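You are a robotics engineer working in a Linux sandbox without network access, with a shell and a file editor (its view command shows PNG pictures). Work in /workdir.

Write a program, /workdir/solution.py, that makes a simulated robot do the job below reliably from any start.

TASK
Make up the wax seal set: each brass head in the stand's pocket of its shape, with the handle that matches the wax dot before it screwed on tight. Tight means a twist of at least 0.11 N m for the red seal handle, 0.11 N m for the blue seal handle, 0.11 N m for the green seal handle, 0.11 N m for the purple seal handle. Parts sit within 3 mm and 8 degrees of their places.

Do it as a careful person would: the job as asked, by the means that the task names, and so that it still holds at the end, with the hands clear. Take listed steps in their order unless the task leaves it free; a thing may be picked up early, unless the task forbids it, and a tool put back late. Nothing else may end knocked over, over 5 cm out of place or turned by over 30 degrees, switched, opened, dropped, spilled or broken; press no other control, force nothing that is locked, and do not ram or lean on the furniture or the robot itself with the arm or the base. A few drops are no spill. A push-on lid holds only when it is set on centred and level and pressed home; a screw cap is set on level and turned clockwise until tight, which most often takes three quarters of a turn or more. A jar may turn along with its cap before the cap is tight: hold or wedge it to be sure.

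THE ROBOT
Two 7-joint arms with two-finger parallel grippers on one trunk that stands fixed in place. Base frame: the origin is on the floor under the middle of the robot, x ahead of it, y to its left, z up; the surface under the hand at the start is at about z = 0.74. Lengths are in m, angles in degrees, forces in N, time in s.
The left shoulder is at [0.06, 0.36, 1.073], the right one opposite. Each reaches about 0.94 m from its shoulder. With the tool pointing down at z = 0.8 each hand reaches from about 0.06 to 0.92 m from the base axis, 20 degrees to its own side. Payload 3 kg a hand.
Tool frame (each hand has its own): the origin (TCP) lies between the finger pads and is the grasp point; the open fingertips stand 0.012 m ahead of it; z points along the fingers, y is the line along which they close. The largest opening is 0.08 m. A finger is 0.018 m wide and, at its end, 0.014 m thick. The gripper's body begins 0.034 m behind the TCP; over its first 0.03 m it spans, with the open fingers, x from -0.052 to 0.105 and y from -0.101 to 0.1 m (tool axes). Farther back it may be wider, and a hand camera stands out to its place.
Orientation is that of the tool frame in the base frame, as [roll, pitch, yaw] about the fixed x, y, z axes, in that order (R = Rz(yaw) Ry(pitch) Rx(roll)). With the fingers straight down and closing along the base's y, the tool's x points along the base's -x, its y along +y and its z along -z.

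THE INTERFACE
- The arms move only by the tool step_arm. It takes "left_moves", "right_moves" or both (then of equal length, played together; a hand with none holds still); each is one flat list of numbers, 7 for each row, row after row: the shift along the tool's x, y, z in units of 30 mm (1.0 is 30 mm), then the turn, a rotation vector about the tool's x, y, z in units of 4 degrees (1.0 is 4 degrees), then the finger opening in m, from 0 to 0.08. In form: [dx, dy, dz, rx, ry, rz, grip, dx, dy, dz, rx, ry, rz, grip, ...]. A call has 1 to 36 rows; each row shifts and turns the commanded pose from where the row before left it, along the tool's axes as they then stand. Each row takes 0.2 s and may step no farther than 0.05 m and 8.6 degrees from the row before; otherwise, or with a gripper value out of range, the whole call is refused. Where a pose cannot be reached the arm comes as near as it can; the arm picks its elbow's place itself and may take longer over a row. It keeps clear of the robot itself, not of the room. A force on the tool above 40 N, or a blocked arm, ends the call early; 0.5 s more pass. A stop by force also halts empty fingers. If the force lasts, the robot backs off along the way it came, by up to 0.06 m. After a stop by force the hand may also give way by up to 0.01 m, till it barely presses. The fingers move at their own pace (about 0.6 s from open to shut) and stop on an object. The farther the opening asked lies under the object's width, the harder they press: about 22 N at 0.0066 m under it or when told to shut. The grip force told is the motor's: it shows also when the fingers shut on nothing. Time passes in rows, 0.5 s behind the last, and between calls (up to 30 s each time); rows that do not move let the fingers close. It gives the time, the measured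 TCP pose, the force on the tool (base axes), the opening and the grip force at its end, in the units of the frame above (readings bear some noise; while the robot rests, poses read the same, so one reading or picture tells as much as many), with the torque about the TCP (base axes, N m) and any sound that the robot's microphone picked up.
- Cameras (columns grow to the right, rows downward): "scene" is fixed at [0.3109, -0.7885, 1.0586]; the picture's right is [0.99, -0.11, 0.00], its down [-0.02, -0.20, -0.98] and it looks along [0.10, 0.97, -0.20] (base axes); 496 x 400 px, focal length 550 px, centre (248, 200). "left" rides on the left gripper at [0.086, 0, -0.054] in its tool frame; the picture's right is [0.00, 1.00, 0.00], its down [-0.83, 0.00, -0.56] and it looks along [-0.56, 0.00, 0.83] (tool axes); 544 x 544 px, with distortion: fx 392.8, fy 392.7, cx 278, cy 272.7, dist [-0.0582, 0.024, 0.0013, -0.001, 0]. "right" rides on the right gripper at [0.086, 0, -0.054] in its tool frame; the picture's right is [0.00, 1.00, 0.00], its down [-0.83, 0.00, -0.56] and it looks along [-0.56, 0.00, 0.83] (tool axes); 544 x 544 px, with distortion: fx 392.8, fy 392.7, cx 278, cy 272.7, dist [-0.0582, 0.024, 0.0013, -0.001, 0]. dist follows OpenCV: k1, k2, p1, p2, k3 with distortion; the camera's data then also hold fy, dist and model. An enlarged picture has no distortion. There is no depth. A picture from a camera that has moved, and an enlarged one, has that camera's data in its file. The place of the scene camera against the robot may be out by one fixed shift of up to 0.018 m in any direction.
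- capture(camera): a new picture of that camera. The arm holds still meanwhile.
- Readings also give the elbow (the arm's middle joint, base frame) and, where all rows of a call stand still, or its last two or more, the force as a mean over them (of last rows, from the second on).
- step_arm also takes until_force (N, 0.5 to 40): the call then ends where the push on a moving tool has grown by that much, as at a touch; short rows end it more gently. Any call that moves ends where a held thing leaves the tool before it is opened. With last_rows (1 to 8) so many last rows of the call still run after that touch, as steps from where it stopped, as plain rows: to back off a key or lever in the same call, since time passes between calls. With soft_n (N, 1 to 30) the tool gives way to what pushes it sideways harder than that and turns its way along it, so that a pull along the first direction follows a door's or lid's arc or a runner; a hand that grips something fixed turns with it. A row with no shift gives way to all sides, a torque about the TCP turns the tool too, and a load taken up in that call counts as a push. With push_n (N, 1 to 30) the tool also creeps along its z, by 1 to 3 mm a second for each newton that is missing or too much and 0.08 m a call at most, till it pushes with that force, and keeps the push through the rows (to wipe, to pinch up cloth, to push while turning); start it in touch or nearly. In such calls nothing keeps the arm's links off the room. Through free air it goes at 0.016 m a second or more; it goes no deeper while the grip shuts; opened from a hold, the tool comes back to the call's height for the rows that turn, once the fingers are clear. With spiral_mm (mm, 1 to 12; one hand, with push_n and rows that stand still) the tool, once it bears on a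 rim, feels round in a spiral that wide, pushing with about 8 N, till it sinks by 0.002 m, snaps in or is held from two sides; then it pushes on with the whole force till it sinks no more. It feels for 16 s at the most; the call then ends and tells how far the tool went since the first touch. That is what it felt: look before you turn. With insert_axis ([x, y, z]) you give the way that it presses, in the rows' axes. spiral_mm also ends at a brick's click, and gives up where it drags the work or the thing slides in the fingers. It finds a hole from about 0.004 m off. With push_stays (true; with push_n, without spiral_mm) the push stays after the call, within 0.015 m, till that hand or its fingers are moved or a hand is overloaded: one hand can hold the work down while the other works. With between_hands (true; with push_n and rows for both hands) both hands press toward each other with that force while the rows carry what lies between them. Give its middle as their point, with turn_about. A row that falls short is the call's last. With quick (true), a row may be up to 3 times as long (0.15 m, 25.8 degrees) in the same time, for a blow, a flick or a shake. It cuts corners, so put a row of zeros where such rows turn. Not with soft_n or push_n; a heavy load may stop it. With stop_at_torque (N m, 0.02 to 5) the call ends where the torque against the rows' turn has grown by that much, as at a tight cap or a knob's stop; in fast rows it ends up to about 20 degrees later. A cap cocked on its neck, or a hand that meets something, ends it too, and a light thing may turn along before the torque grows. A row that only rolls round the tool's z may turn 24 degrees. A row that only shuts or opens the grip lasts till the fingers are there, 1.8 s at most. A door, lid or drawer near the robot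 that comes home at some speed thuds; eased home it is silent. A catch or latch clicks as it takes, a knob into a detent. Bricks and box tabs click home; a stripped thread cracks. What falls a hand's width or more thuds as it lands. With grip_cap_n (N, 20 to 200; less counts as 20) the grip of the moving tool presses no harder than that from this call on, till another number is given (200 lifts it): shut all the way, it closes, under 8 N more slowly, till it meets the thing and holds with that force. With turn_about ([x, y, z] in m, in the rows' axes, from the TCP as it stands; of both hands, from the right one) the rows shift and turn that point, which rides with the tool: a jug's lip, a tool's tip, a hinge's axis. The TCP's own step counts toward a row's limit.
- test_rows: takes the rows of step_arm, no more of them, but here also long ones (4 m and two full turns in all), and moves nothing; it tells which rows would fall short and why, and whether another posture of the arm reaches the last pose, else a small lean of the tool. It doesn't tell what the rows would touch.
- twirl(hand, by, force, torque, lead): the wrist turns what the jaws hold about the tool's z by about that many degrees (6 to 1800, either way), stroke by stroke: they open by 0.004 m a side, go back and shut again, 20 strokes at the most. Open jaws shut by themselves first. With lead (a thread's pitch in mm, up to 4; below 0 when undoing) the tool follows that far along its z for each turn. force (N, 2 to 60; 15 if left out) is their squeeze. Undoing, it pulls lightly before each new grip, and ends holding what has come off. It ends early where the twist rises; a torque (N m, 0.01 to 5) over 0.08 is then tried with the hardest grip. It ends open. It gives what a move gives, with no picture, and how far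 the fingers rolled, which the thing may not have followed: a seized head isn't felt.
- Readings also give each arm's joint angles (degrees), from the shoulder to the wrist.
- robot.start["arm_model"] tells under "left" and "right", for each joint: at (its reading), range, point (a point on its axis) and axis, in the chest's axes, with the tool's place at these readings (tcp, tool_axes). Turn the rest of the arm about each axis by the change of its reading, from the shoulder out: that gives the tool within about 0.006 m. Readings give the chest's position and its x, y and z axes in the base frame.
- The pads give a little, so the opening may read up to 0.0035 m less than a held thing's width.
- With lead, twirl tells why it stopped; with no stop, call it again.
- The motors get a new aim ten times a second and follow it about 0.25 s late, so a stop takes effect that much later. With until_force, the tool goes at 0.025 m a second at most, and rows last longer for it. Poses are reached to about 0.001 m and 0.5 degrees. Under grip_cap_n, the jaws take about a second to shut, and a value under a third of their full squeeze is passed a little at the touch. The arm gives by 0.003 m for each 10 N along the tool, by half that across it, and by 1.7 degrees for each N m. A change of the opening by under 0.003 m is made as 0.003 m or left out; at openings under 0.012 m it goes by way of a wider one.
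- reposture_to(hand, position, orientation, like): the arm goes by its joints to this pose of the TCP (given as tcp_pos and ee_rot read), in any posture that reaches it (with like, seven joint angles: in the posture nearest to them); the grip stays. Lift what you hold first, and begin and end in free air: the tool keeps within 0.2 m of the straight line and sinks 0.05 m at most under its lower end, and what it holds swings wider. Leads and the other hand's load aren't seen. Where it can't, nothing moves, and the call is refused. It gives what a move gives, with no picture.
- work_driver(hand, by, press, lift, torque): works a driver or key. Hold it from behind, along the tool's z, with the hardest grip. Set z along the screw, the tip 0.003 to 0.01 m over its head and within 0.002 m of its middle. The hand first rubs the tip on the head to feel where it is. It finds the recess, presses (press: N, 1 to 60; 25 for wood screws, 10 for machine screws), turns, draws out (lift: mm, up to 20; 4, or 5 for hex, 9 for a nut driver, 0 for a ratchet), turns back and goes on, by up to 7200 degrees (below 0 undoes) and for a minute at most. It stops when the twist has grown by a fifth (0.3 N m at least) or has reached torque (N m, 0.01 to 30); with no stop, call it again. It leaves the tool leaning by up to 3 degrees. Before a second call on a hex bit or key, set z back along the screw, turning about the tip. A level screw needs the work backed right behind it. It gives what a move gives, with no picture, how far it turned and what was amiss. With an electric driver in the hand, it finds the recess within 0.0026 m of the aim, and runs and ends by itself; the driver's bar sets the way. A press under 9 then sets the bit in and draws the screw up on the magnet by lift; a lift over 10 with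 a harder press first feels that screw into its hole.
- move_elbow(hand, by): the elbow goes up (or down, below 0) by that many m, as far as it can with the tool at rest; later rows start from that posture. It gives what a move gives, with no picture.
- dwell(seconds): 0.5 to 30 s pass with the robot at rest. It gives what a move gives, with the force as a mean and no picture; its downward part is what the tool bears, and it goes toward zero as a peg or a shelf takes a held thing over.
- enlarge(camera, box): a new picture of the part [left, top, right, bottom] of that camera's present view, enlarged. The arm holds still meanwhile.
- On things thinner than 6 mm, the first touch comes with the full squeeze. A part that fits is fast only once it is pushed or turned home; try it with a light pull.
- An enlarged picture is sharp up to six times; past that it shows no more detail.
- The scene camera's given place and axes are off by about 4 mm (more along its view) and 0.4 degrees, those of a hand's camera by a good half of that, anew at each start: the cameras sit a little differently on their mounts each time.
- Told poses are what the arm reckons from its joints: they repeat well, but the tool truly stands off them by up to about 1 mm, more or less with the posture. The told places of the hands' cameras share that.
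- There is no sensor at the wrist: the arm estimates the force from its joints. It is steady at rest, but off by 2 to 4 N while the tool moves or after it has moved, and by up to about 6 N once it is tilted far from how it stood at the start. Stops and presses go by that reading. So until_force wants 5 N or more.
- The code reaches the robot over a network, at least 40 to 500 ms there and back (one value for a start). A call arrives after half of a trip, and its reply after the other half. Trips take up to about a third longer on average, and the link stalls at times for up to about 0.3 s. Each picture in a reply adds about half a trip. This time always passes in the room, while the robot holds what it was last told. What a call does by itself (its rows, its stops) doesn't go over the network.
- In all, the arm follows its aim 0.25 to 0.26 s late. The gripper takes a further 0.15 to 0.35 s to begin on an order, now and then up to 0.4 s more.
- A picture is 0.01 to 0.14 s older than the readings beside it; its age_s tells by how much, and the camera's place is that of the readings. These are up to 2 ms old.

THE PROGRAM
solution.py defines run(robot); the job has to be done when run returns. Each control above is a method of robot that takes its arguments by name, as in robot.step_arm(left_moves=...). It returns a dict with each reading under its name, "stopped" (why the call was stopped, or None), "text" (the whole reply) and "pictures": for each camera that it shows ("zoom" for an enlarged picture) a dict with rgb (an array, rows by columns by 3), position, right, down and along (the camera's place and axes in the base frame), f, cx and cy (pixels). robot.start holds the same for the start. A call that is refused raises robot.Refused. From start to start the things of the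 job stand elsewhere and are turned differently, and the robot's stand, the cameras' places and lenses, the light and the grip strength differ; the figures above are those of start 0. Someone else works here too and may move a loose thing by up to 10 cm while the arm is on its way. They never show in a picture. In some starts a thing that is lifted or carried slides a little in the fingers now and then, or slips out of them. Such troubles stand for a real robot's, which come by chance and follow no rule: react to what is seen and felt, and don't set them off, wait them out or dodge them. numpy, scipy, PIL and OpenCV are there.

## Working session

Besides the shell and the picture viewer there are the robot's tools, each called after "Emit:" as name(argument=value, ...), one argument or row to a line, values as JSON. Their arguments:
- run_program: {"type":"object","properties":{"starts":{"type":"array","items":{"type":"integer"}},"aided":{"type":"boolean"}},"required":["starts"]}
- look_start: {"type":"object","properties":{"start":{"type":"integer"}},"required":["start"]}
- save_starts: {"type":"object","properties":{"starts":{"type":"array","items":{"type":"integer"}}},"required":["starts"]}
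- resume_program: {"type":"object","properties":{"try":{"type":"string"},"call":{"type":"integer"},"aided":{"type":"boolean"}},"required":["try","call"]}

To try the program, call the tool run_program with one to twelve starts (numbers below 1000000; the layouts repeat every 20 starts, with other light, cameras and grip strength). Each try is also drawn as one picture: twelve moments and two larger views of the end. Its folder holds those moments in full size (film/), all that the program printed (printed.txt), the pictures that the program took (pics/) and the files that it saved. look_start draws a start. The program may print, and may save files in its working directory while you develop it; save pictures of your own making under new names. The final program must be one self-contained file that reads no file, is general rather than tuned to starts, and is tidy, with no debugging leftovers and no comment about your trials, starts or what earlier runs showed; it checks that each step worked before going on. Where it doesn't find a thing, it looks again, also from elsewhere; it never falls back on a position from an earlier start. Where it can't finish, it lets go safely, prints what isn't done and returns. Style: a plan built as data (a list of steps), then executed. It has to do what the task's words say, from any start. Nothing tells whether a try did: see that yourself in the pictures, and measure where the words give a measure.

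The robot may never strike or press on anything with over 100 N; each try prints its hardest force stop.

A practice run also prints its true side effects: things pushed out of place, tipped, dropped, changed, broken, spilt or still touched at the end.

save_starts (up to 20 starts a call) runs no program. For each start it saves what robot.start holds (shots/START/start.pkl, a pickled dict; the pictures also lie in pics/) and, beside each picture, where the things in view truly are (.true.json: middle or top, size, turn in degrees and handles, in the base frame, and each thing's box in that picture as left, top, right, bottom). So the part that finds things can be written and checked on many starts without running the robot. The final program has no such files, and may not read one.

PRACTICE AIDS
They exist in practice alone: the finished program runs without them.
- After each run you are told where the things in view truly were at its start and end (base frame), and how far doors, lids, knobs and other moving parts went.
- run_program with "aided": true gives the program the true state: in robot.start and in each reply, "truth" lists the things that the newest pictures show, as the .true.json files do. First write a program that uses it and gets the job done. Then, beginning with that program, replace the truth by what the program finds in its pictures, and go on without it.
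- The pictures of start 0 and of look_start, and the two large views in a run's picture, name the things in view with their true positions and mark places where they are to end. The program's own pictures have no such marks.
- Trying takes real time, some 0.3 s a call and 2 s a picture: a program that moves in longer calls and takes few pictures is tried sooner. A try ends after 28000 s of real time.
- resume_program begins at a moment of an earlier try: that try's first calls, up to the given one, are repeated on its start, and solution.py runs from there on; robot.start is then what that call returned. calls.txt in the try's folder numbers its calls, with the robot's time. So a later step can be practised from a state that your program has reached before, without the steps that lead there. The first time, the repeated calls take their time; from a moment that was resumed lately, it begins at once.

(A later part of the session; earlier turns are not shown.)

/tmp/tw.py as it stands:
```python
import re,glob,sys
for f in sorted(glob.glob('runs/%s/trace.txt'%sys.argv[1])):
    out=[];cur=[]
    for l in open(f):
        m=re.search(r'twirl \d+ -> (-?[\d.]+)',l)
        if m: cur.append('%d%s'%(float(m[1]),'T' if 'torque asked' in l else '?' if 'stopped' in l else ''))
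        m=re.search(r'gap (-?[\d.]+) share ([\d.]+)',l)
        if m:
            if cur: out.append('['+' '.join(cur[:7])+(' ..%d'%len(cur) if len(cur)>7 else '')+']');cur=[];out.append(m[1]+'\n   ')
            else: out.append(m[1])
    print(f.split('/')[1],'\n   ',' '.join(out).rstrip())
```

Emit:
run_program(
  starts=[59,73,61,62,63,64,66,67,68,69,70,79],
)

```text
start 59: the program ran to its end; ended at 1382 s after 438 calls; force stops 0; side effects: none; picture: runs/027_start59/film.png
truly, at the start (base frame, m): wax seal stand middle [0.537, 0.094, 0.762], turned 16.0 degrees; square seal head middle [0.42, 0.489, 0.764], turned -155.0 degrees; heart seal head middle [0.572, 0.198, 0.764], turned 49.0 degrees; hexagon seal head middle [0.473, 0.344, 0.764], turned -20.0 degrees; oval seal head middle [0.371, 0.257, 0.764], turned 93.0 degrees; red seal handle middle [0.536, -0.041, 0.8], turned -176.0 degrees; blue seal handle middle [0.476, -0.109, 0.8], turned -176.0 degrees; green seal handle middle [0.54, -0.105, 0.8], turned -176.0 degrees; purple seal handle middle [0.472, -0.045, 0.8], turned -176.0 degrees; envelope middle [0.725, -0.194, 0.741], turned -85.0 degrees; handle peg holder middle [0.506, -0.075, 0.76], turned -86.0 degrees; beige project mat middle [0.49, 0.159, 0.744], turned -86.0 degrees; rubber stamp middle [0.697, -0.046, 0.753], turned -80.0 degrees; card scrap middle [0.661, 0.393, 0.741], turned -167.0 degrees; powdered card middle [0.746, -0.374, 0.741], turned -89.0 degrees; rubber stamp middle [0.752, 0.027, 0.753], turned -87.0 degrees
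truly, at the end (base frame, m): wax seal stand middle [0.537, 0.094, 0.762], turned 16.0 degrees; square seal head middle [0.455, 0.082, 0.783], turned -166.0 degrees; heart seal head middle [0.508, 0.097, 0.783], turned 17.0 degrees; hexagon seal head middle [0.56, 0.112, 0.783], turned -45.0 degrees; oval seal head middle [0.613, 0.127, 0.783], turned 14.0 degrees; red seal handle middle [0.455, 0.082, 0.829], turned -174.0 degrees; blue seal handle middle [0.507, 0.097, 0.829], turned -176.0 degrees; green seal handle middle [0.56, 0.112, 0.829], turned -177.0 degrees; purple seal handle middle [0.613, 0.127, 0.829], turned -178.0 degrees; card blank middle [0.673, 0.714, 0.741], turned -85.0 degrees; card blank middle [0.682, 0.554, 0.741], turned -88.0 degrees; card base middle [0.755, -0.543, 0.741], turned -84.0 degrees; card scrap middle [0.673, 0.884, 0.741], turned -77.0 degrees; card scrap middle [0.661, 0.393, 0.741], turned -167.0 degrees; card blank middle [0.839, 0.603, 0.741], turned -88.0 degrees; ink cube middle [0.77, 0.419, 0.755], turned -97.0 degrees
truly, parts that move: heat gun power switch turns from 0 (shut) to 40 (open) degrees: -0 at the start, -0 to -0 on the way, -0 at the end; stamp platform lid turns from 0 (shut) to 168 (open) degrees: -0.8 at the start, -0.8 to -0.8 on the way, -0.8 at the end
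The seal set is made up.
t 1381.6 calls 439

start 73: the program ran to its end; ended at 1322 s after 456 calls; force stops 0; side effects: none; picture: runs/027_start73/film.png
truly, at the start (base frame, m): wax seal stand middle [0.613, 0.06, 0.762], turned 15.0 degrees; square seal head middle [0.573, 0.353, 0.764], turned 153.0 degrees; heart seal head middle [0.607, 0.406, 0.764], turned 47.0 degrees; hexagon seal head middle [0.534, 0.41, 0.764], turned -120.0 degrees; oval seal head middle [0.709, 0.394, 0.764], turned 15.0 degrees; red seal handle middle [0.644, -0.138, 0.8], turned -179.0 degrees; blue seal handle middle [0.581, -0.204, 0.8], turned -179.0 degrees; green seal handle middle [0.645, -0.202, 0.8], turned -179.0 degrees; purple seal handle middle [0.58, -0.14, 0.8], turned -179.0 degrees; handle peg holder middle [0.612, -0.171, 0.76], turned -89.0 degrees; rubber stamp middle [0.803, -0.112, 0.753], turned -82.0 degrees; envelope middle [0.826, -0.261, 0.741], turned -87.0 degrees; beige project mat middle [0.607, 0.064, 0.744], turned -89.0 degrees; card scrap middle [0.783, 0.328, 0.741], turned -169.0 degrees; rubber stamp middle [0.862, -0.04, 0.753], turned -89.0 degrees; powdered card middle [0.84, -0.441, 0.741], turned -91.0 degrees
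truly, at the end (base frame, m): wax seal stand middle [0.613, 0.06, 0.762], turned 15.0 degrees; square seal head middle [0.53, 0.049, 0.783], turned 105.0 degrees; heart seal head middle [0.584, 0.063, 0.783], turned 13.0 degrees; hexagon seal head middle [0.636, 0.078, 0.783], turned -168.0 degrees; oval seal head middle [0.689, 0.092, 0.783], turned 15.0 degrees; red seal handle middle [0.53, 0.049, 0.829], turned -170.0 degrees; blue seal handle middle [0.583, 0.064, 0.829], turned -168.0 degrees; green seal handle middle [0.636, 0.078, 0.829], turned 179.0 degrees; purple seal handle middle [0.689, 0.092, 0.829], turned -178.0 degrees; card blank middle [0.806, 0.649, 0.741], turned -87.0 degrees; card base middle [0.844, -0.611, 0.741], turned -86.0 degrees; card blank middle [0.81, 0.489, 0.741], turned -90.0 degrees
Setback: the left hand stopped (the held thing left the tool).
The seal set is made up.
t 1322.0 calls 457

start 61: the program ran to its end; ended at 1221 s after 411 calls; force stops 0; side effects: none; picture: runs/027_start61/film.png
truly, at the start (base frame, m): wax seal stand middle [0.606, -0.034, 0.762], turned 6.0 degrees; square seal head middle [0.463, 0.199, 0.764], turned 38.0 degrees; heart seal head middle [0.41, 0.086, 0.764], turned 144.0 degrees; hexagon seal head middle [0.622, 0.068, 0.764], turned 150.0 degrees; oval seal head middle [0.65, 0.16, 0.76], turned 3.0 degrees; red seal handle middle [0.515, -0.229, 0.8], turned 174.0 degrees; blue seal handle middle [0.445, -0.286, 0.8], turned 174.0 degrees; green seal handle middle [0.509, -0.292, 0.8], turned 174.0 degrees; purple seal handle middle [0.451, -0.223, 0.8], turned 174.0 degrees; envelope middle [0.682, -0.373, 0.741], turned -94.0 degrees; handle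 peg holder middle [0.48, -0.258, 0.76], turned -96.0 degrees; rubber stamp middle [0.676, -0.222, 0.753], turned -89.0 degrees; card scrap middle [0.709, 0.217, 0.741], turned -176.0 degrees; card blank middle [0.73, 0.014, 0.741], turned -92.0 degrees; ink cube middle [0.821, 0.227, 0.755], turned -106.0 degrees; powdered card middle [0.674, -0.553, 0.741], turned -98.0 degrees
truly, at the end (base frame, m): wax seal stand middle [0.606, -0.034, 0.762], turned 5.0 degrees; square seal head middle [0.523, -0.031, 0.783], turned 3.0 degrees; heart seal head middle [0.578, -0.027, 0.783], turned 3.0 degrees; hexagon seal head middle [0.633, -0.021, 0.783], turned 121.0 degrees; oval seal head middle [0.687, -0.016, 0.783], turned 2.0 degrees; red seal handle middle [0.523, -0.031, 0.829], turned 175.0 degrees; blue seal handle middle [0.578, -0.026, 0.829], turned 178.0 degrees; green seal handle middle [0.633, -0.021, 0.829], turned 177.0 degrees; purple seal handle middle [0.687, -0.016, 0.829], turned 178.0 degrees; card base middle [0.657, -0.722, 0.741], turned -93.0 degrees; powdered card middle [0.674, -0.553, 0.741], turned -98.0 degrees; paste pot middle [0.788, -0.725, 0.751], turned -96.0 degrees; card blank middle [0.77, 0.533, 0.741], turned -94.0 degrees; envelope middle [0.682, -0.373, 0.741], turned -94.0 degrees; heat gun power switch middle [0.916, -0.607, 0.799], turned to -0.0 degrees (shut 0.0, open 40.0)
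truly, parts that move: stamp platform lid turns from 0 (shut) to 168 (open) degrees: -0.8 at the start, -0.8 to -0.8 on the way, -0.8 at the end; heat gun power switch turns from 0 (shut) to 40 (open) degrees: -0 at the start, -0 to -0 on the way, -0 at the end
The seal set is made up.
t 1221.0 calls 412

start 62: the program ran to its end; ended at 1363 s after 406 calls; force stops 0; side effects: none; picture: runs/027_start62/film.png
truly, at the start (base frame, m): wax seal stand middle [0.716, 0.053, 0.762], turned 107.0 degrees; square seal head middle [0.617, 0.243, 0.764], turned -82.0 degrees; heart seal head middle [0.511, -0.045, 0.764], turned 56.0 degrees; hexagon seal head middle [0.465, 0.298, 0.764], turned -20.0 degrees; oval seal head middle [0.55, 0.361, 0.764], turned 57.0 degrees; red seal handle middle [0.654, -0.181, 0.8], turned -175.0 degrees; blue seal handle middle [0.596, -0.251, 0.8], turned -175.0 degrees; green seal handle middle [0.66, -0.245, 0.8], turned -175.0 degrees; purple seal handle middle [0.591, -0.187, 0.8], turned -175.0 degrees; card scrap middle [0.754, 0.307, 0.741], turned -165.0 degrees; handle peg holder middle [0.625, -0.216, 0.76], turned -85.0 degrees; card blank middle [0.769, 0.469, 0.741], turned -86.0 degrees; ink cube middle [0.862, 0.337, 0.755], turned -95.0 degrees; card blank middle [0.811, 0.111, 0.741], turned -81.0 degrees; beige project mat middle [0.604, 0.018, 0.744], turned -85.0 degrees; rubber stamp middle [0.803, -0.131, 0.753], turned -79.0 degrees
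truly, at the end (base frame, m): wax seal stand middle [0.716, 0.053, 0.762], turned 107.0 degrees; square seal head middle [0.729, -0.029, 0.783], turned -71.0 degrees; heart seal head middle [0.714, 0.024, 0.783], turned 106.0 degrees; hexagon seal head middle [0.697, 0.076, 0.783], turned -15.0 degrees; oval seal head middle [0.681, 0.129, 0.783], turned 107.0 degrees; red seal handle middle [0.729, -0.029, 0.829], turned 173.0 degrees; blue seal handle middle [0.713, 0.024, 0.829], turned -174.0 degrees; green seal handle middle [0.697, 0.076, 0.829], turned -176.0 degrees; purple seal handle middle [0.681, 0.129, 0.829], turned -112.0 degrees; card blank middle [0.755, 0.628, 0.741], turned -83.0 degrees; card blank middle [0.769, 0.469, 0.741], turned -86.0 degrees
The seal set is made up.
t 1362.7 calls 407

start 63: the program ran to its end; ended at 1334 s after 436 calls; force stops 0; side effects: none; picture: runs/027_start63/film.png
truly, at the start (base frame, m): wax seal stand middle [0.65, 0.075, 0.762], turned 134.0 degrees; square seal head middle [0.47, 0.238, 0.764], turned -41.0 degrees; heart seal head middle [0.453, -0.093, 0.764], turned 114.0 degrees; hexagon seal head middle [0.465, 0.146, 0.764], turned -157.0 degrees; oval seal head middle [0.541, 0.313, 0.764], turned -122.0 degrees; red seal handle middle [0.576, -0.219, 0.8], turned 177.0 degrees; blue seal handle middle [0.509, -0.28, 0.8], turned 177.0 degrees; green seal handle middle [0.573, -0.283, 0.8], turned 177.0 degrees; purple seal handle middle [0.512, -0.216, 0.8], turned 177.0 degrees; handle peg holder middle [0.543, -0.25, 0.76], turned -93.0 degrees; rubber stamp middle [0.739, -0.196, 0.753], turned -86.0 degrees; beige project mat middle [0.554, -0.015, 0.744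], turned -93.0 degrees; card scrap middle [0.747, 0.244, 0.741], turned -172.0 degrees; envelope middle [0.753, -0.346, 0.741], turned -90.0 degrees; rubber stamp middle [0.802, -0.128, 0.753], turned -92.0 degrees; ink cube middle [0.857, 0.26, 0.755], turned -102.0 degrees
truly, at the end (base frame, m): wax seal stand middle [0.65, 0.075, 0.762], turned 134.0 degrees; square seal head middle [0.699, 0.008, 0.783], turned -45.0 degrees; heart seal head middle [0.662, 0.049, 0.783], turned 135.0 degrees; hexagon seal head middle [0.623, 0.087, 0.783], turned -169.0 degrees; oval seal head middle [0.585, 0.128, 0.783], turned 130.0 degrees; red seal handle middle [0.699, 0.008, 0.829], turned 180.0 degrees; blue seal handle middle [0.662, 0.048, 0.829], turned -180.0 degrees; green seal handle middle [0.623, 0.087, 0.829], turned 179.0 degrees; purple seal handle middle [0.585, 0.128, 0.829], turned 172.0 degrees; card base middle [0.749, -0.697, 0.741], turned -89.0 degrees; powdered card middle [0.755, -0.527, 0.741], turned -94.0 degrees; card blank middle [0.79, 0.563, 0.741], turned -91.0 degrees; paste pot middle [0.879, -0.692, 0.751], turned -92.0 degrees
The seal set is made up.
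t 1333.8 calls 437

start 64: the program ran to its end; ended at 1316 s after 438 calls; force stops 0; side effects: none; picture: runs/027_start64/film.png
truly, at the start (base frame, m): wax seal stand middle [0.587, 0.166, 0.762], turned -15.0 degrees; square seal head middle [0.519, -0.036, 0.764], turned 86.0 degrees; heart seal head middle [0.566, 0.006, 0.764], turned 123.0 degrees; hexagon seal head middle [0.42, 0.275, 0.764], turned 42.0 degrees; oval seal head middle [0.546, 0.297, 0.764], turned 130.0 degrees; red seal handle middle [0.488, -0.239, 0.8], turned 179.0 degrees; blue seal handle middle [0.423, -0.302, 0.8], turned 179.0 degrees; green seal handle middle [0.487, -0.303, 0.8], turned 179.0 degrees; purple seal handle middle [0.424, -0.238, 0.8], turned 179.0 degrees; rubber stamp middle [0.652, -0.229, 0.753], turned -85.0 degrees; envelope middle [0.669, -0.379, 0.741], turned -89.0 degrees; card scrap middle [0.65, 0.211, 0.741], turned -171.0 degrees; rubber stamp middle [0.713, -0.16, 0.753], turned -91.0 degrees; handle peg holder middle [0.456, -0.27, 0.76], turned -91.0 degrees; ink cube middle [0.761, 0.229, 0.755], turned -101.0 degrees; card blank middle [0.683, 0.371, 0.741], turned -92.0 degrees
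truly, at the end (base frame, m): wax seal stand middle [0.588, 0.166, 0.761], turned -16.0 degrees; square seal head middle [0.514, 0.198, 0.788], turned 74.0 degrees; heart seal head middle [0.566, 0.183, 0.784], turned -14.0 degrees; hexagon seal head middle [0.619, 0.169, 0.78], turned 43.0 degrees; oval seal head middle [0.672, 0.154, 0.777], turned 164.0 degrees; red seal handle middle [0.517, 0.198, 0.833], turned 178.0 degrees; blue seal handle middle [0.569, 0.183, 0.829], turned -180.0 degrees; green seal handle middle [0.622, 0.169, 0.826], turned 175.0 degrees; purple seal handle middle [0.675, 0.154, 0.822], turned 178.0 degrees; card base middle [0.673, -0.729, 0.741], turned -88.0 degrees; powdered card middle [0.676, -0.56, 0.741], turned -93.0 degrees; card blank middle [0.686, 0.53, 0.741], turned -89.0 degrees; paste pot middle [0.803, -0.722, 0.751], turned -91.0 degrees; envelope middle [0.669, -0.379, 0.741], turned -89.0 degrees; card blank middle [0.683, 0.371, 0.741], turned -92.0 degrees
truly, parts that move: stamp platform lid turns from 0 (shut) to 168 (open) degrees: -0.8 at the start, -0.8 to -0.8 on the way, -0.8 at the end
The seal set is made up.
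t 1315.4 calls 439

start 66: the program ran to its end; ended at 1368 s after 522 calls; force stops 0; side effects: none; picture: runs/027_start66/film.png
truly, at the start (base frame, m): wax seal stand middle [0.57, -0.003, 0.762], turned -95.0 degrees; square seal head middle [0.683, -0.009, 0.764], turned 165.0 degrees; heart seal head middle [0.74, 0.251, 0.76], turned -100.0 degrees; hexagon seal head middle [0.515, 0.282, 0.764], turned -97.0 degrees; oval seal head middle [0.676, 0.201, 0.764], turned 10.0 degrees; red seal handle middle [0.605, -0.21, 0.8], turned 175.0 degrees; blue seal handle middle [0.536, -0.268, 0.8], turned 175.0 degrees; green seal handle middle [0.6, -0.273, 0.8], turned 175.0 degrees; purple seal handle middle [0.541, -0.204, 0.8], turned 175.0 degrees; handle peg holder middle [0.57, -0.239, 0.76], turned -95.0 degrees; rubber stamp middle [0.762, -0.207, 0.753], turned -89.0 degrees; envelope middle [0.768, -0.359, 0.741], turned -93.0 degrees; rubber stamp middle [0.828, -0.143, 0.753], turned -95.0 degrees; card scrap middle [0.793, 0.232, 0.741], turned -175.0 degrees; beige project mat middle [0.59, -0.005, 0.744], turned -95.0 degrees; open ink pad middle [0.943, -0.204, 0.747], turned -95.0 degrees
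truly, at the end (base frame, m): wax seal stand middle [0.57, -0.003, 0.762], turned -95.0 degrees; square seal head middle [0.588, 0.078, 0.783], turned 174.0 degrees; heart seal head middle [0.582, 0.023, 0.783], turned -97.0 degrees; hexagon seal head middle [0.578, -0.032, 0.783], turned -96.0 degrees; oval seal head middle [0.574, -0.086, 0.783], turned 83.0 degrees; red seal handle middle [0.588, 0.078, 0.829], turned 155.0 degrees; blue seal handle middle [0.583, 0.023, 0.829], turned 152.0 degrees; green seal handle middle [0.578, -0.032, 0.829], turned 162.0 degrees; purple seal handle middle [0.574, -0.086, 0.829], turned 144.0 degrees; card base middle [0.746, -0.708, 0.741], turned -92.0 degrees; powdered card middle [0.761, -0.539, 0.741], turned -97.0 degrees; card blank middle [0.852, 0.548, 0.741], turned -94.0 degrees; paste pot middle [0.876, -0.71, 0.751], turned -95.0 degrees
Setback: the blue handle or its head has come out of place.
Setback: the blue handle is not where it was.
Setback: the blue handle or its head has come out of place.
Setback: the blue handle is not where it was.
The seal set is made up.
t 1367.5 calls 523

start 67: the program ran to its end; ended at 1282 s after 437 calls; force stops 0; side effects: none; picture: runs/027_start67/film.png
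truly, at the start (base frame, m): wax seal stand middle [0.439, 0.078, 0.762], turned -91.0 degrees; square seal head middle [0.531, 0.14, 0.764], turned -58.0 degrees; heart seal head middle [0.48, 0.363, 0.764], turned -58.0 degrees; hexagon seal head middle [0.355, 0.191, 0.764], turned 76.0 degrees; oval seal head middle [0.533, 0.006, 0.764], turned 9.0 degrees; red seal handle middle [0.488, -0.126, 0.8], turned 179.0 degrees; blue seal handle middle [0.423, -0.189, 0.8], turned 179.0 degrees; green seal handle middle [0.487, -0.19, 0.8], turned 179.0 degrees; purple seal handle middle [0.424, -0.125, 0.8], turned 179.0 degrees; handle peg holder middle [0.455, -0.157, 0.76], turned -91.0 degrees; beige project mat middle [0.459, 0.078, 0.744], turned -91.0 degrees; card scrap middle [0.649, 0.33, 0.741], turned -172.0 degrees; rubber stamp middle [0.646, -0.11, 0.753], turned -85.0 degrees; envelope middle [0.662, -0.261, 0.741], turned -90.0 degrees; card blank middle [0.683, 0.129, 0.741], turned -88.0 degrees; ink cube middle [0.76, 0.347, 0.755], turned -102.0 degrees
truly, at the end (base frame, m): wax seal stand middle [0.439, 0.078, 0.762], turned -91.0 degrees; square seal head middle [0.451, 0.16, 0.783], turned -1.0 degrees; heart seal head middle [0.449, 0.105, 0.783], turned -91.0 degrees; hexagon seal head middle [0.449, 0.05, 0.783], turned 86.0 degrees; oval seal head middle [0.448, -0.005, 0.783], turned 88.0 degrees; red seal handle middle [0.451, 0.16, 0.829], turned -121.0 degrees; blue seal handle middle [0.45, 0.105, 0.829], turned -120.0 degrees; green seal handle middle [0.449, 0.05, 0.829], turned -125.0 degrees; purple seal handle middle [0.448, -0.005, 0.829], turned -141.0 degrees; card base middle [0.661, -0.611, 0.741], turned -89.0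 degrees; card blank middle [0.689, 0.649, 0.741], turned -90.0 degrees; card blank middle [0.684, 0.489, 0.741], turned -93.0 degrees; paste pot middle [0.792, -0.605, 0.751], turned -92.0 degrees; powdered card middle [0.666, -0.441, 0.741], turned -94.0 degrees; card blank middle [0.845, 0.524, 0.741], turned -93.0 degrees
The seal set is made up.
t 1281.6 calls 438

start 68: the program ran to its end; ended at 1245 s after 439 calls; force stops 0; side effects: none; picture: runs/027_start68/film.png
truly, at the start (base frame, m): wax seal stand middle [0.564, -0.06, 0.762], turned -95.0 degrees; square seal head middle [0.688, 0.03, 0.764], turned -102.0 degrees; heart seal head middle [0.604, 0.146, 0.764], turned -62.0 degrees; hexagon seal head middle [0.497, 0.056, 0.764], turned -18.0 degrees; oval seal head middle [0.67, -0.094, 0.764], turned -98.0 degrees; red seal handle middle [0.597, -0.267, 0.8], turned 175.0 degrees; blue seal handle middle [0.528, -0.325, 0.8], turned 175.0 degrees; green seal handle middle [0.591, -0.331, 0.8], turned 175.0 degrees; purple seal handle middle [0.533, -0.262, 0.8], turned 175.0 degrees; handle peg holder middle [0.562, -0.296, 0.76], turned -95.0 degrees; beige project mat middle [0.584, -0.062, 0.744], turned -95.0 degrees; envelope middle [0.765, -0.41, 0.741], turned -93.0 degrees; rubber stamp middle [0.759, -0.259, 0.753], turned -89.0 degrees; powdered card middle [0.758, -0.59, 0.741], turned -97.0 degrees
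truly, at the end (base frame, m): wax seal stand middle [0.564, -0.061, 0.762], turned -95.0 degrees; square seal head middle [0.583, 0.02, 0.783], turned -97.0 degrees; heart seal head middle [0.577, -0.035, 0.783], turned -95.0 degrees; hexagon seal head middle [0.573, -0.089, 0.783], turned -96.0 degrees; oval seal head middle [0.567, -0.144, 0.783], turned -96.0 degrees; red seal handle middle [0.583, 0.02, 0.829], turned 155.0 degrees; blue seal handle middle [0.577, -0.035, 0.829], turned 169.0 degrees; green seal handle middle [0.573, -0.089, 0.829], turned 168.0 degrees; purple seal handle middle [0.567, -0.144, 0.829], turned 149.0 degrees; powdered card middle [0.758, -0.59, 0.741], turned -97.0 degrees; card base middle [0.743, -0.76, 0.741], turned -92.0 degrees; envelope middle [0.765, -0.41, 0.741], turned -93.0 degrees
The seal set is made up.
t 1245.2 calls 440

start 69: the program ran to its end; ended at 1356 s after 514 calls; force stops 0; side effects: none; picture: runs/027_start69/film.png
truly, at the start (base frame, m): wax seal stand middle [0.524, -0.035, 0.762], turned 162.0 degrees; square seal head middle [0.629, 0.056, 0.758], turned -104.0 degrees; heart seal head middle [0.457, 0.321, 0.764], turned 99.0 degrees; hexagon seal head middle [0.53, 0.355, 0.764], turned 103.0 degrees; oval seal head middle [0.448, 0.142, 0.764], turned -49.0 degrees; red seal handle middle [0.505, -0.208, 0.8], turned 175.0 degrees; blue seal handle middle [0.436, -0.267, 0.8], turned 175.0 degrees; green seal handle middle [0.5, -0.272, 0.8], turned 175.0 degrees; purple seal handle middle [0.442, -0.203, 0.8], turned 175.0 degrees; handle peg holder middle [0.471, -0.238, 0.76], turned -95.0 degrees; rubber stamp middle [0.667, -0.198, 0.753], turned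 -88.0 degrees; card scrap middle [0.692, 0.241, 0.741], turned -175.0 degrees; envelope middle [0.675, -0.349, 0.741], turned -93.0 degrees; rubber stamp middle [0.732, -0.133, 0.753], turned -95.0 degrees; beige project mat middle [0.49, -0.003, 0.744], turned -95.0 degrees; ink cube middle [0.803, 0.252, 0.755], turned -105.0 degrees
truly, at the end (base frame, m): wax seal stand middle [0.524, -0.036, 0.762], turned 162.0 degrees; square seal head middle [0.599, -0.071, 0.783], turned 161.0 degrees; heart seal head middle [0.547, -0.054, 0.783], turned 163.0 degrees; hexagon seal head middle [0.494, -0.037, 0.783], turned 41.0 degrees; oval seal head middle [0.442, -0.02, 0.783], turned -19.0 degrees; red seal handle middle [0.599, -0.071, 0.829], turned -178.0 degrees; blue seal handle middle [0.547, -0.055, 0.829], turned 178.0 degrees; green seal handle middle [0.494, -0.037, 0.829], turned 174.0 degrees; purple seal handle middle [0.442, -0.02, 0.829], turned -177.0 degrees; card base middle [0.656, -0.699, 0.741], turned -92.0 degrees; powdered card middle [0.67, -0.529, 0.741], turned -97.0 degrees; card blank middle [0.748, 0.558, 0.741], turned -93.0 degrees; paste pot middle [0.787, -0.699, 0.751], turned -95.0 degrees; card scrap middle [0.771, 0.726, 0.741], turned -85.0 degrees; card scrap middle [0.778, 0.816, 0.741], turned -115.0 degrees; card blank middle [0.735, 0.398, 0.741], turned -96.0 degrees
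truly, parts that move: heat gun power switch turns from 0 (shut) to 40 (open) degrees: -0 at the start, -0 to -0 on the way, -0 at the end
Setback: the left hand stopped (the held thing left the tool).
Setback: the left hand stopped (the held thing left the tool).
Setback: the left hand stopped (the held thing left the tool).
The seal set is made up.
t 1356.2 calls 515

start 70: the program ran to its end; ended at 1263 s after 438 calls; force stops 0; side effects: none; picture: runs/027_start70/film.png
truly, at the start (base frame, m): wax seal stand middle [0.593, 0.002, 0.762], turned -91.0 degrees; square seal head middle [0.638, 0.306, 0.764], turned -112.0 degrees; heart seal head middle [0.673, 0.051, 0.764], turned -150.0 degrees; hexagon seal head middle [0.707, 0.295, 0.764], turned 3.0 degrees; oval seal head middle [0.512, 0.084, 0.764], turned 48.0 degrees; red seal handle middle [0.642, -0.202, 0.8], turned 179.0 degrees; blue seal handle middle [0.577, -0.265, 0.8], turned 179.0 degrees; green seal handle middle [0.64, -0.266, 0.8], turned 179.0 degrees; purple seal handle middle [0.578, -0.201, 0.8], turned 179.0 degrees; card scrap middle [0.798, 0.256, 0.741], turned -171.0 degrees; beige project mat middle [0.613, 0.002, 0.744], turned -91.0 degrees; handle peg holder middle [0.609, -0.233, 0.76], turned -91.0 degrees; card blank middle [0.834, 0.056, 0.741], turned -87.0 degrees; ink cube middle [0.908, 0.274, 0.755], turned -101.0 degrees; card blank middle [0.83, 0.416, 0.741], turned -92.0 degrees
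truly, at the end (base frame, m): wax seal stand middle [0.593, 0.002, 0.762], turned -91.0 degrees; square seal head middle [0.605, 0.084, 0.783], turned -91.0 degrees; heart seal head middle [0.603, 0.029, 0.783], turned -91.0 degrees; hexagon seal head middle [0.603, -0.026, 0.783], turned 28.0 degrees; oval seal head middle [0.602, -0.081, 0.783], turned 88.0 degrees; red seal handle middle [0.605, 0.084, 0.829], turned 167.0 degrees; blue seal handle middle [0.604, 0.029, 0.829], turned 164.0 degrees; green seal handle middle [0.603, -0.026, 0.829], turned 168.0 degrees; purple seal handle middle [0.602, -0.081, 0.829], turned 149.0 degrees; card base middle [0.822, -0.684, 0.741], turned -88.0 degrees; card blank middle [0.833, 0.576, 0.741], turned -89.0 degrees; powdered card middle [0.824, -0.514, 0.741], turned -93.0 degrees
The seal set is made up.
t 1263.3 calls 439

start 79: the program ran to its end; ended at 1300 s after 463 calls; force stops 0; side effects: none; picture: runs/027_start79/film.png
truly, at the start (base frame, m): wax seal stand middle [0.537, 0.095, 0.762], turned 16.0 degrees; square seal head middle [0.419, 0.489, 0.764], turned -155.0 degrees; heart seal head middle [0.572, 0.198, 0.764], turned 49.0 degrees; hexagon seal head middle [0.473, 0.344, 0.764], turned -20.0 degrees; oval seal head middle [0.371, 0.257, 0.764], turned 93.0 degrees; red seal handle middle [0.536, -0.041, 0.8], turned -176.0 degrees; blue seal handle middle [0.476, -0.109, 0.8], turned -176.0 degrees; green seal handle middle [0.54, -0.105, 0.8], turned -176.0 degrees; purple seal handle middle [0.472, -0.045, 0.8], turned -176.0 degrees; handle peg holder middle [0.506, -0.075, 0.76], turned -86.0 degrees; card scrap middle [0.661, 0.393, 0.741], turned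 -167.0 degrees; card blank middle [0.682, 0.555, 0.741], turned -88.0 degrees; ink cube middle [0.77, 0.419, 0.755], turned -97.0 degrees; rubber stamp middle [0.697, -0.046, 0.753], turned -80.0 degrees; beige project mat middle [0.49, 0.159, 0.744], turned -86.0 degrees; card blank middle [0.713, 0.196, 0.741], turned -83.0 degrees
truly, at the end (base frame, m): wax seal stand middle [0.537, 0.095, 0.762], turned 16.0 degrees; square seal head middle [0.455, 0.082, 0.783], turned -166.0 degrees; heart seal head middle [0.508, 0.097, 0.783], turned 17.0 degrees; hexagon seal head middle [0.56, 0.113, 0.783], turned -45.0 degrees; oval seal head middle [0.613, 0.128, 0.783], turned 15.0 degrees; red seal handle middle [0.455, 0.082, 0.829], turned -171.0 degrees; blue seal handle middle [0.507, 0.098, 0.829], turned -173.0 degrees; green seal handle middle [0.56, 0.113, 0.829], turned -174.0 degrees; purple seal handle middle [0.613, 0.128, 0.829], turned 180.0 degrees; card blank middle [0.673, 0.714, 0.741], turned -85.0 degrees; card blank middle [0.682, 0.555, 0.741], turned -88.0 degrees; card base middle [0.756, -0.543, 0.741], turned -84.0 degrees; card scrap middle [0.661, 0.393, 0.741], turned -167.0 degrees; card blank middle [0.839, 0.604, 0.741], turned -88.0 degrees; ink cube middle [0.77, 0.419, 0.755], turned -97.0 degrees
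truly, parts that move: stamp platform lid turns from 0 (shut) to 168 (open) degrees: -0.8 at the start, -0.8 to -0.8 on the way, -0.8 at the end
The seal set is made up.
t 1300.3 calls 464
```

```bash
cd /workdir; grep -n -A75 "MOVE blue" runs/027_start66/trace.txt | cut -c1-200 | head -90; python /tmp/tw.py '027*'
```

```text
100: 331  789 MOVE blue handle right -> heart head take [ 536. -268.  823.] roll -26 lean 0 s 486 put [586.  23. 857.] roll -70 lean 3 s 659 rest 3 g 0.0 op 38 cpu 0.3
101- 333  794   check blue handle 0.92 [-0.03  0.17  0.    0.    0.    0.35]  
102- 340  802   ease 6 [ 0.38 -0.02  0.   -0.2  -0.1   0.06]
103- 345  810   follow blue handle held 0.92 [ 0.1   0.34  0.42  0.55 -0.07 -0.17] 
104- 345  810   follow stand  0.92 [ 1.75 -1.38  0.6  -0.42  0.17  0.71] 
105- 345  810   check heart head 0.86 [-0.    0.2   0.    0.01 -0.    0.12]  home
106- 360  824   ease 15 [-0.37 -0.41  0.1   0.08 -0.02  0.62]
107- 361  825   let go [ 0.31  0.3   2.46  0.19 -0.12  0.62] F [-0.1  1.   2.6] op 27.5
108- 367  830   follow stand  0.85 [ 0.2  -0.2   0.19 -0.04  0.05 -0.05] 
109- 367  830   check heart head 0.93 [-1.28  0.21  0.08  0.02 -0.    0.39]  home
110- 367  830   gap 2.14 share 0.83 [-0.    0.   23.94 -0.   -0.   74.35] head [-0.59 -1.59  0.   -0.   -0.    0.68] 
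111- 371  841   follow stand  0.92 [-1.2   1.35 -0.48  0.49  0.16 -0.61] 
112- 371  841   check heart head 0.98 [-0.13 -0.04  0.01 -0.06  0.01 -0.91]  home
113- 371  841   gap 0.43 share 0.76 [ 0.    0.   22.23  0.   -0.   74.35] head [-0.53 -1.71 -0.   -0.    0.   -0.23] 
114- 378  850   ease 6 [ 0.14  0.34 -0.21 -0.07 -0.18 -0.09]
115- 379  892 twirl 720 -> 720.0 : 5 [0.3, 0.1, -1.7] 0.0418
116- 381  940 twirl 720 -> 720.0 : 5 [-0.6, 0.5, -1.5] 0.0415
117- 383  988 twirl 720 -> 720.0 : 5 [0.4, 0.4, -0.4] 0.0411
118- 385 1007 STOP the twist at the wrist rose to the torque asked for
119- 385 1007 twirl 720 -> 12.0 : 2 stopped: the twist at the wrist rose to the torque asked for [-0.3, 1.2, -2.0] 0.0411
120- 385 1007   let go [ 0.59 -1.13  0.73 -0.02 -0.1  25.18] F [-0.3  1.2 -2. ] op 41.1
121- 392 1014   follow stand  0.87 [-0.02 -0.13  0.07 -0.06  0.1  -0.03] 
122- 392 1014   check heart head 0.95 [ 0.88  0.19 -0.05 -0.02  0.   -0.35]  home
123- 392 1014 Setback: the blue handle or its head has come out of place.
124: 396 1017 MOVE blue handle left -> heart head take [586.  23. 844.] roll 41 lean 2 s 631 put [587.  23. 857.] roll 56 lean 4 s 638 rest 4 g 0.0 op 38 cpu 0.2
125- 398 1020   check blue handle 0.62 [ 0.  0.  0. -0. -0.  0.]  
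126- 398 1020 Setback: the blue handle is not where it was.
127- 404 1031 inspect [585.  23. 821.] 0.94 ('blue handle', 'tilt 0.3 z 787.4', '')
128- 409 1044 inspect [ 600. -274.  800.] 0.93 ('green handle', 'tilt 0.3 z 760.1', '')
129- 413 1053   follow stand  0.91 [-0.29  0.02 -0.09  0.06 -0.   -0.  ] 
130- 413 1053   check heart head 0.93 [-0.03  0.05  0.    0.01 -0.    0.18]  home
131- 413 1053 Setback: the blue handle or its head has come out of place.
132: 417 1055 MOVE blue handle left -> heart head take [585.  23. 844.] roll 25 lean 1 s 630 put [587.  23. 857.] roll 72 lean 4 s 638 rest 4 g 0.0 op 38 cpu 0.2
133- 419 1059   check blue handle 0.58 [ 0.  0.  0.  0.  0. -0.]  
134- 419 1059 Setback: the blue handle is not where it was.
135- 425 1069 inspect [585.  23. 821.] 0.93 ('blue handle', 'tilt 0.4 z 787.2', '')
136- 430 1082 inspect [ 600. -274.  800.] 0.92 ('green handle', 'tilt 0.4 z 760.5', '')
137- 432 1082 MOVE green handle right -> hexagon head take [ 600. -274.  823.] roll -30 lean 0 s 548 put [582. -32. 857.] roll -65 lean 4 s 626 rest 4 g 0.0 op 38 cpu 0.2
138- 434 1086   check green handle 0.96 [ 0.49  0.46  0.    0.    0.   -0.19]  
139- 441 1094   ease 6 [-0.27  0.04  0.   -0.1  -0.3  -0.02]
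140- 446 1102   follow green handle held 0.90 [ 0.34  0.29  0.18  0.17 -0.02 -0.71] 
141- 446 1102   follow stand  0.87 [ 0.95 -0.75  0.26 -0.28 -0.18  0.72] 
142- 446 1102   check hexagon head 0.96 [ 0.14 -0.08 -0.01 -0.01  0.   -0.12]  home
143- 461 1116   ease 15 [ 0.32 -0.08  0.17  0.14  0.04  0.31]
144- 462 1117   let go [-0.02  0.5   2.07  0.14 -0.06  0.3 ] F [-0.1  0.6  2.2] op 27.5
145- 468 1123   follow stand  0.87 [ 0.12 -0.02 -0.02 -0.15 -0.16 -0.04] 
146- 468 1123   check hexagon head 0.93 [-0.2  -0.18  0.01 -0.08  0.01 -1.38]  home
147- 468 1123   gap 3.27 share 0.79 [  0.     0.    25.07  -0.    -0.   -45.35] head [  0.05  -1.48   0.     0.    -0.   119.7 ] 
148- 471 1125   follow stand  0.87 [ 0.23 -0.07  0.   -0.07 -0.07 -0.01] 
149- 471 1125   check hexagon head 0.93 [ 0.01 -0.05 -0.   -0.01  0.   -0.12]  home
150- 471 1125   gap 3.30 share 0.83 [  0.    -0.    25.1    0.     0.   -45.41] head [  0.09  -1.46  -0.    -0.     0.   119.58] 
151- 487 1141   ease 15 [ 0.1   0.49 -0.43  0.05  0.04  0.03]
152- 488 1193 twirl 720 -> 720.0 : 6 [0.8, 0.7, 0.5] 0.0415
153- 490 1246 twirl 720 -> 720.0 : 6 [0.8, 0.4, 0.4] 0.0415
154- 492 1300 twirl 720 -> 720.0 : 6 [-0.6, 1.2, 1.0] 0.0411
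155- 494 1313 STOP the twist at the wrist rose to the torque asked for
156- 494 1313 twirl 720 -> 12.0 : 2 stopped: the twist at the wrist rose to the torque asked for [-0.1, 0.9, 0.6] 0.0401
157- 494 1313   let go [-0.28 -1.11  3.94  0.36 -0.18 18.2 ] F [-0.1  0.9  0.6] op 40.1
158- 501 1320   follow stand  0.86 [-0.13  0.03 -0.09 -0.01  0.02 -0.05] 
159- 501 1320   check hexagon head 0.93 [ 0.34 -0.18 -0.02 -0.07  0.   -1.18]  home
160- 501 1320   gap -4.10 share 0.92 [  0.     0.    17.7   -0.    -0.   -45.45] head [  0.25  -1.11  -0.    -0.     0.   118.4 ] 
161- 505 1331   follow stand  0.93 [-0.88  0.9  -0.57  0.41  0.18 -0.65] 
162- 505 1331   check heart head 0.96 [-0.02 -0.08  0.    0.   -0.    0.08]  home
163- 505 1331   gap -6.33 share 0.72 [ 0.    0.   15.47 -0.    0.   72.61] head [-0.76 -0.9   0.   -0.   -0.   -0.33] 
164- 512 1340   ease 6 [ 0.06 -0.36 -0.46 -0.25  0.08  0.1 ]
165- 513 1353 STOP the twist at the wrist rose to the torque asked for
166- 513 1353 twirl 720 -> 9.0 : 2 stopped: the twist at the wrist rose to the torque asked for [-0.5, 1.0, -0.3] 0.0411
167- 513 1353   let go [ 0.15 -0.4  -0.45  0.14  0.02 21.77] F [-0.5  1.  -0.3] op 41.1
168- 520 1360   follow stand  0.86 [-0.09 -0.17 -0.27  0.2   0.08  0.03] 
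169- 520 1360   check heart head 0.96 [-0.04 -0.33 -0.   -0.15  0.03 -2.36]  home
170- 520 1360   gap -5.81 share 0.82 [-0.    0.   15.99  0.    0.   72.62] head [-0.4  -0.91  0.   -0.   -0.   -2.69] 
171- 522 1368 The seal set is made up.
027_start59 
    6.49 6.04 [720 720 675T 20T] -1.98
    5.76 5.42 [720 720 710T 2T] -1.98
    4.82 5.08 [720 720 673T 3T] -2.81
    7.06 6.91 [720 720 675T 2T] -0.50
027_start61 
    5.16 5.03 [720 720 683T 20T] -2.08
    5.03 5.08 [720 720 672T 9T] -2.30
    6.82 4.80 [720 720 675T 20T] -2.36
    5.26 6.28 [720 720 675T 9T] -1.26
027_start62 
    6.73 6.69 [720 720 683T 2T] -1.75
    6.78 6.69 [720 720 671T 9T] -1.01
    6.73 6.93 [720 720 676T 2T] -0.92
    6.99 6.20 [720 720 676T 23T] -1.18
027_start63 
    7.72 7.66 [720 720 720 2T] -1.02
    5.79 6.17 [720 720 720 9T] -2.07
    7.18 5.74 [720 720 720 3T] -2.23
    6.75 5.92 [720 720 720 2T] -2.24
027_start64 
    6.96 5.99 [720 720 720 2T] -2.01
    5.94 6.12 [720 720 720 17T] -2.37
    4.68 6.37 [720 720 720 18T] -2.40
    4.72 5.72 [720 720 720 11T] -2.61
027_start66 
    3.92 3.48 [720 720 720 2T] -4.90
    2.03 1.70 [720 720 720 12T] -6.11
    2.14 0.43 [720 720 720 12T] 3.27
    3.30 [720 720 720 12T] -4.10
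    -6.33 [9T] -5.81
027_start67 
    5.83 6.37 [720 720 720 2T] -2.12
    5.57 5.42 [720 720 676T 9T] -1.69
    5.88 5.65 [720 720 680T 23T] -1.58
    5.85 5.37 [720 720 720 2T] -1.52
027_start68 
    5.83 6.03 [720 720 683T 2T] -2.86
    4.99 5.08 [720 720 671T 9T] -2.00
    6.25 6.19 [720 720 720 2T] -2.42
    5.13 5.03 [720 720 720 2T] -2.44
027_start69 
    7.03 6.93 [720 720 672T 23T] -1.63
    5.50 5.33 [720 720 711T 3T] -1.82
    5.17 5.10 [720 720 711T 9T] -1.91
    5.17 5.11 [720 720 710T 2T] -2.11
027_start70 
    5.83 5.82 [720 720 720 2T] -1.61
    5.28 5.92 [720 720 720 2T] -2.50
    6.18 5.79 [720 720 720 11T] -2.35
    5.73 5.67 [720 720 720 2T] -1.97
027_start73 
    6.85 6.79 [720 720 675T 9T] -0.61
    5.92 5.77 [720 720 701T 2T] -2.41
    5.69 4.87 [720 720 710T 2T] -2.65
    6.46 4.89 [720 720 672T 9T] -2.50
027_start79 
    6.72 6.72 [720 720 675T 9T] -2.00
    5.78 6.05 [720 720 720 2T] -2.15
    4.78 4.71 [720 720 672T 2T] -2.63
    4.77 4.70 [720 720 672T 2T] -0.13
```

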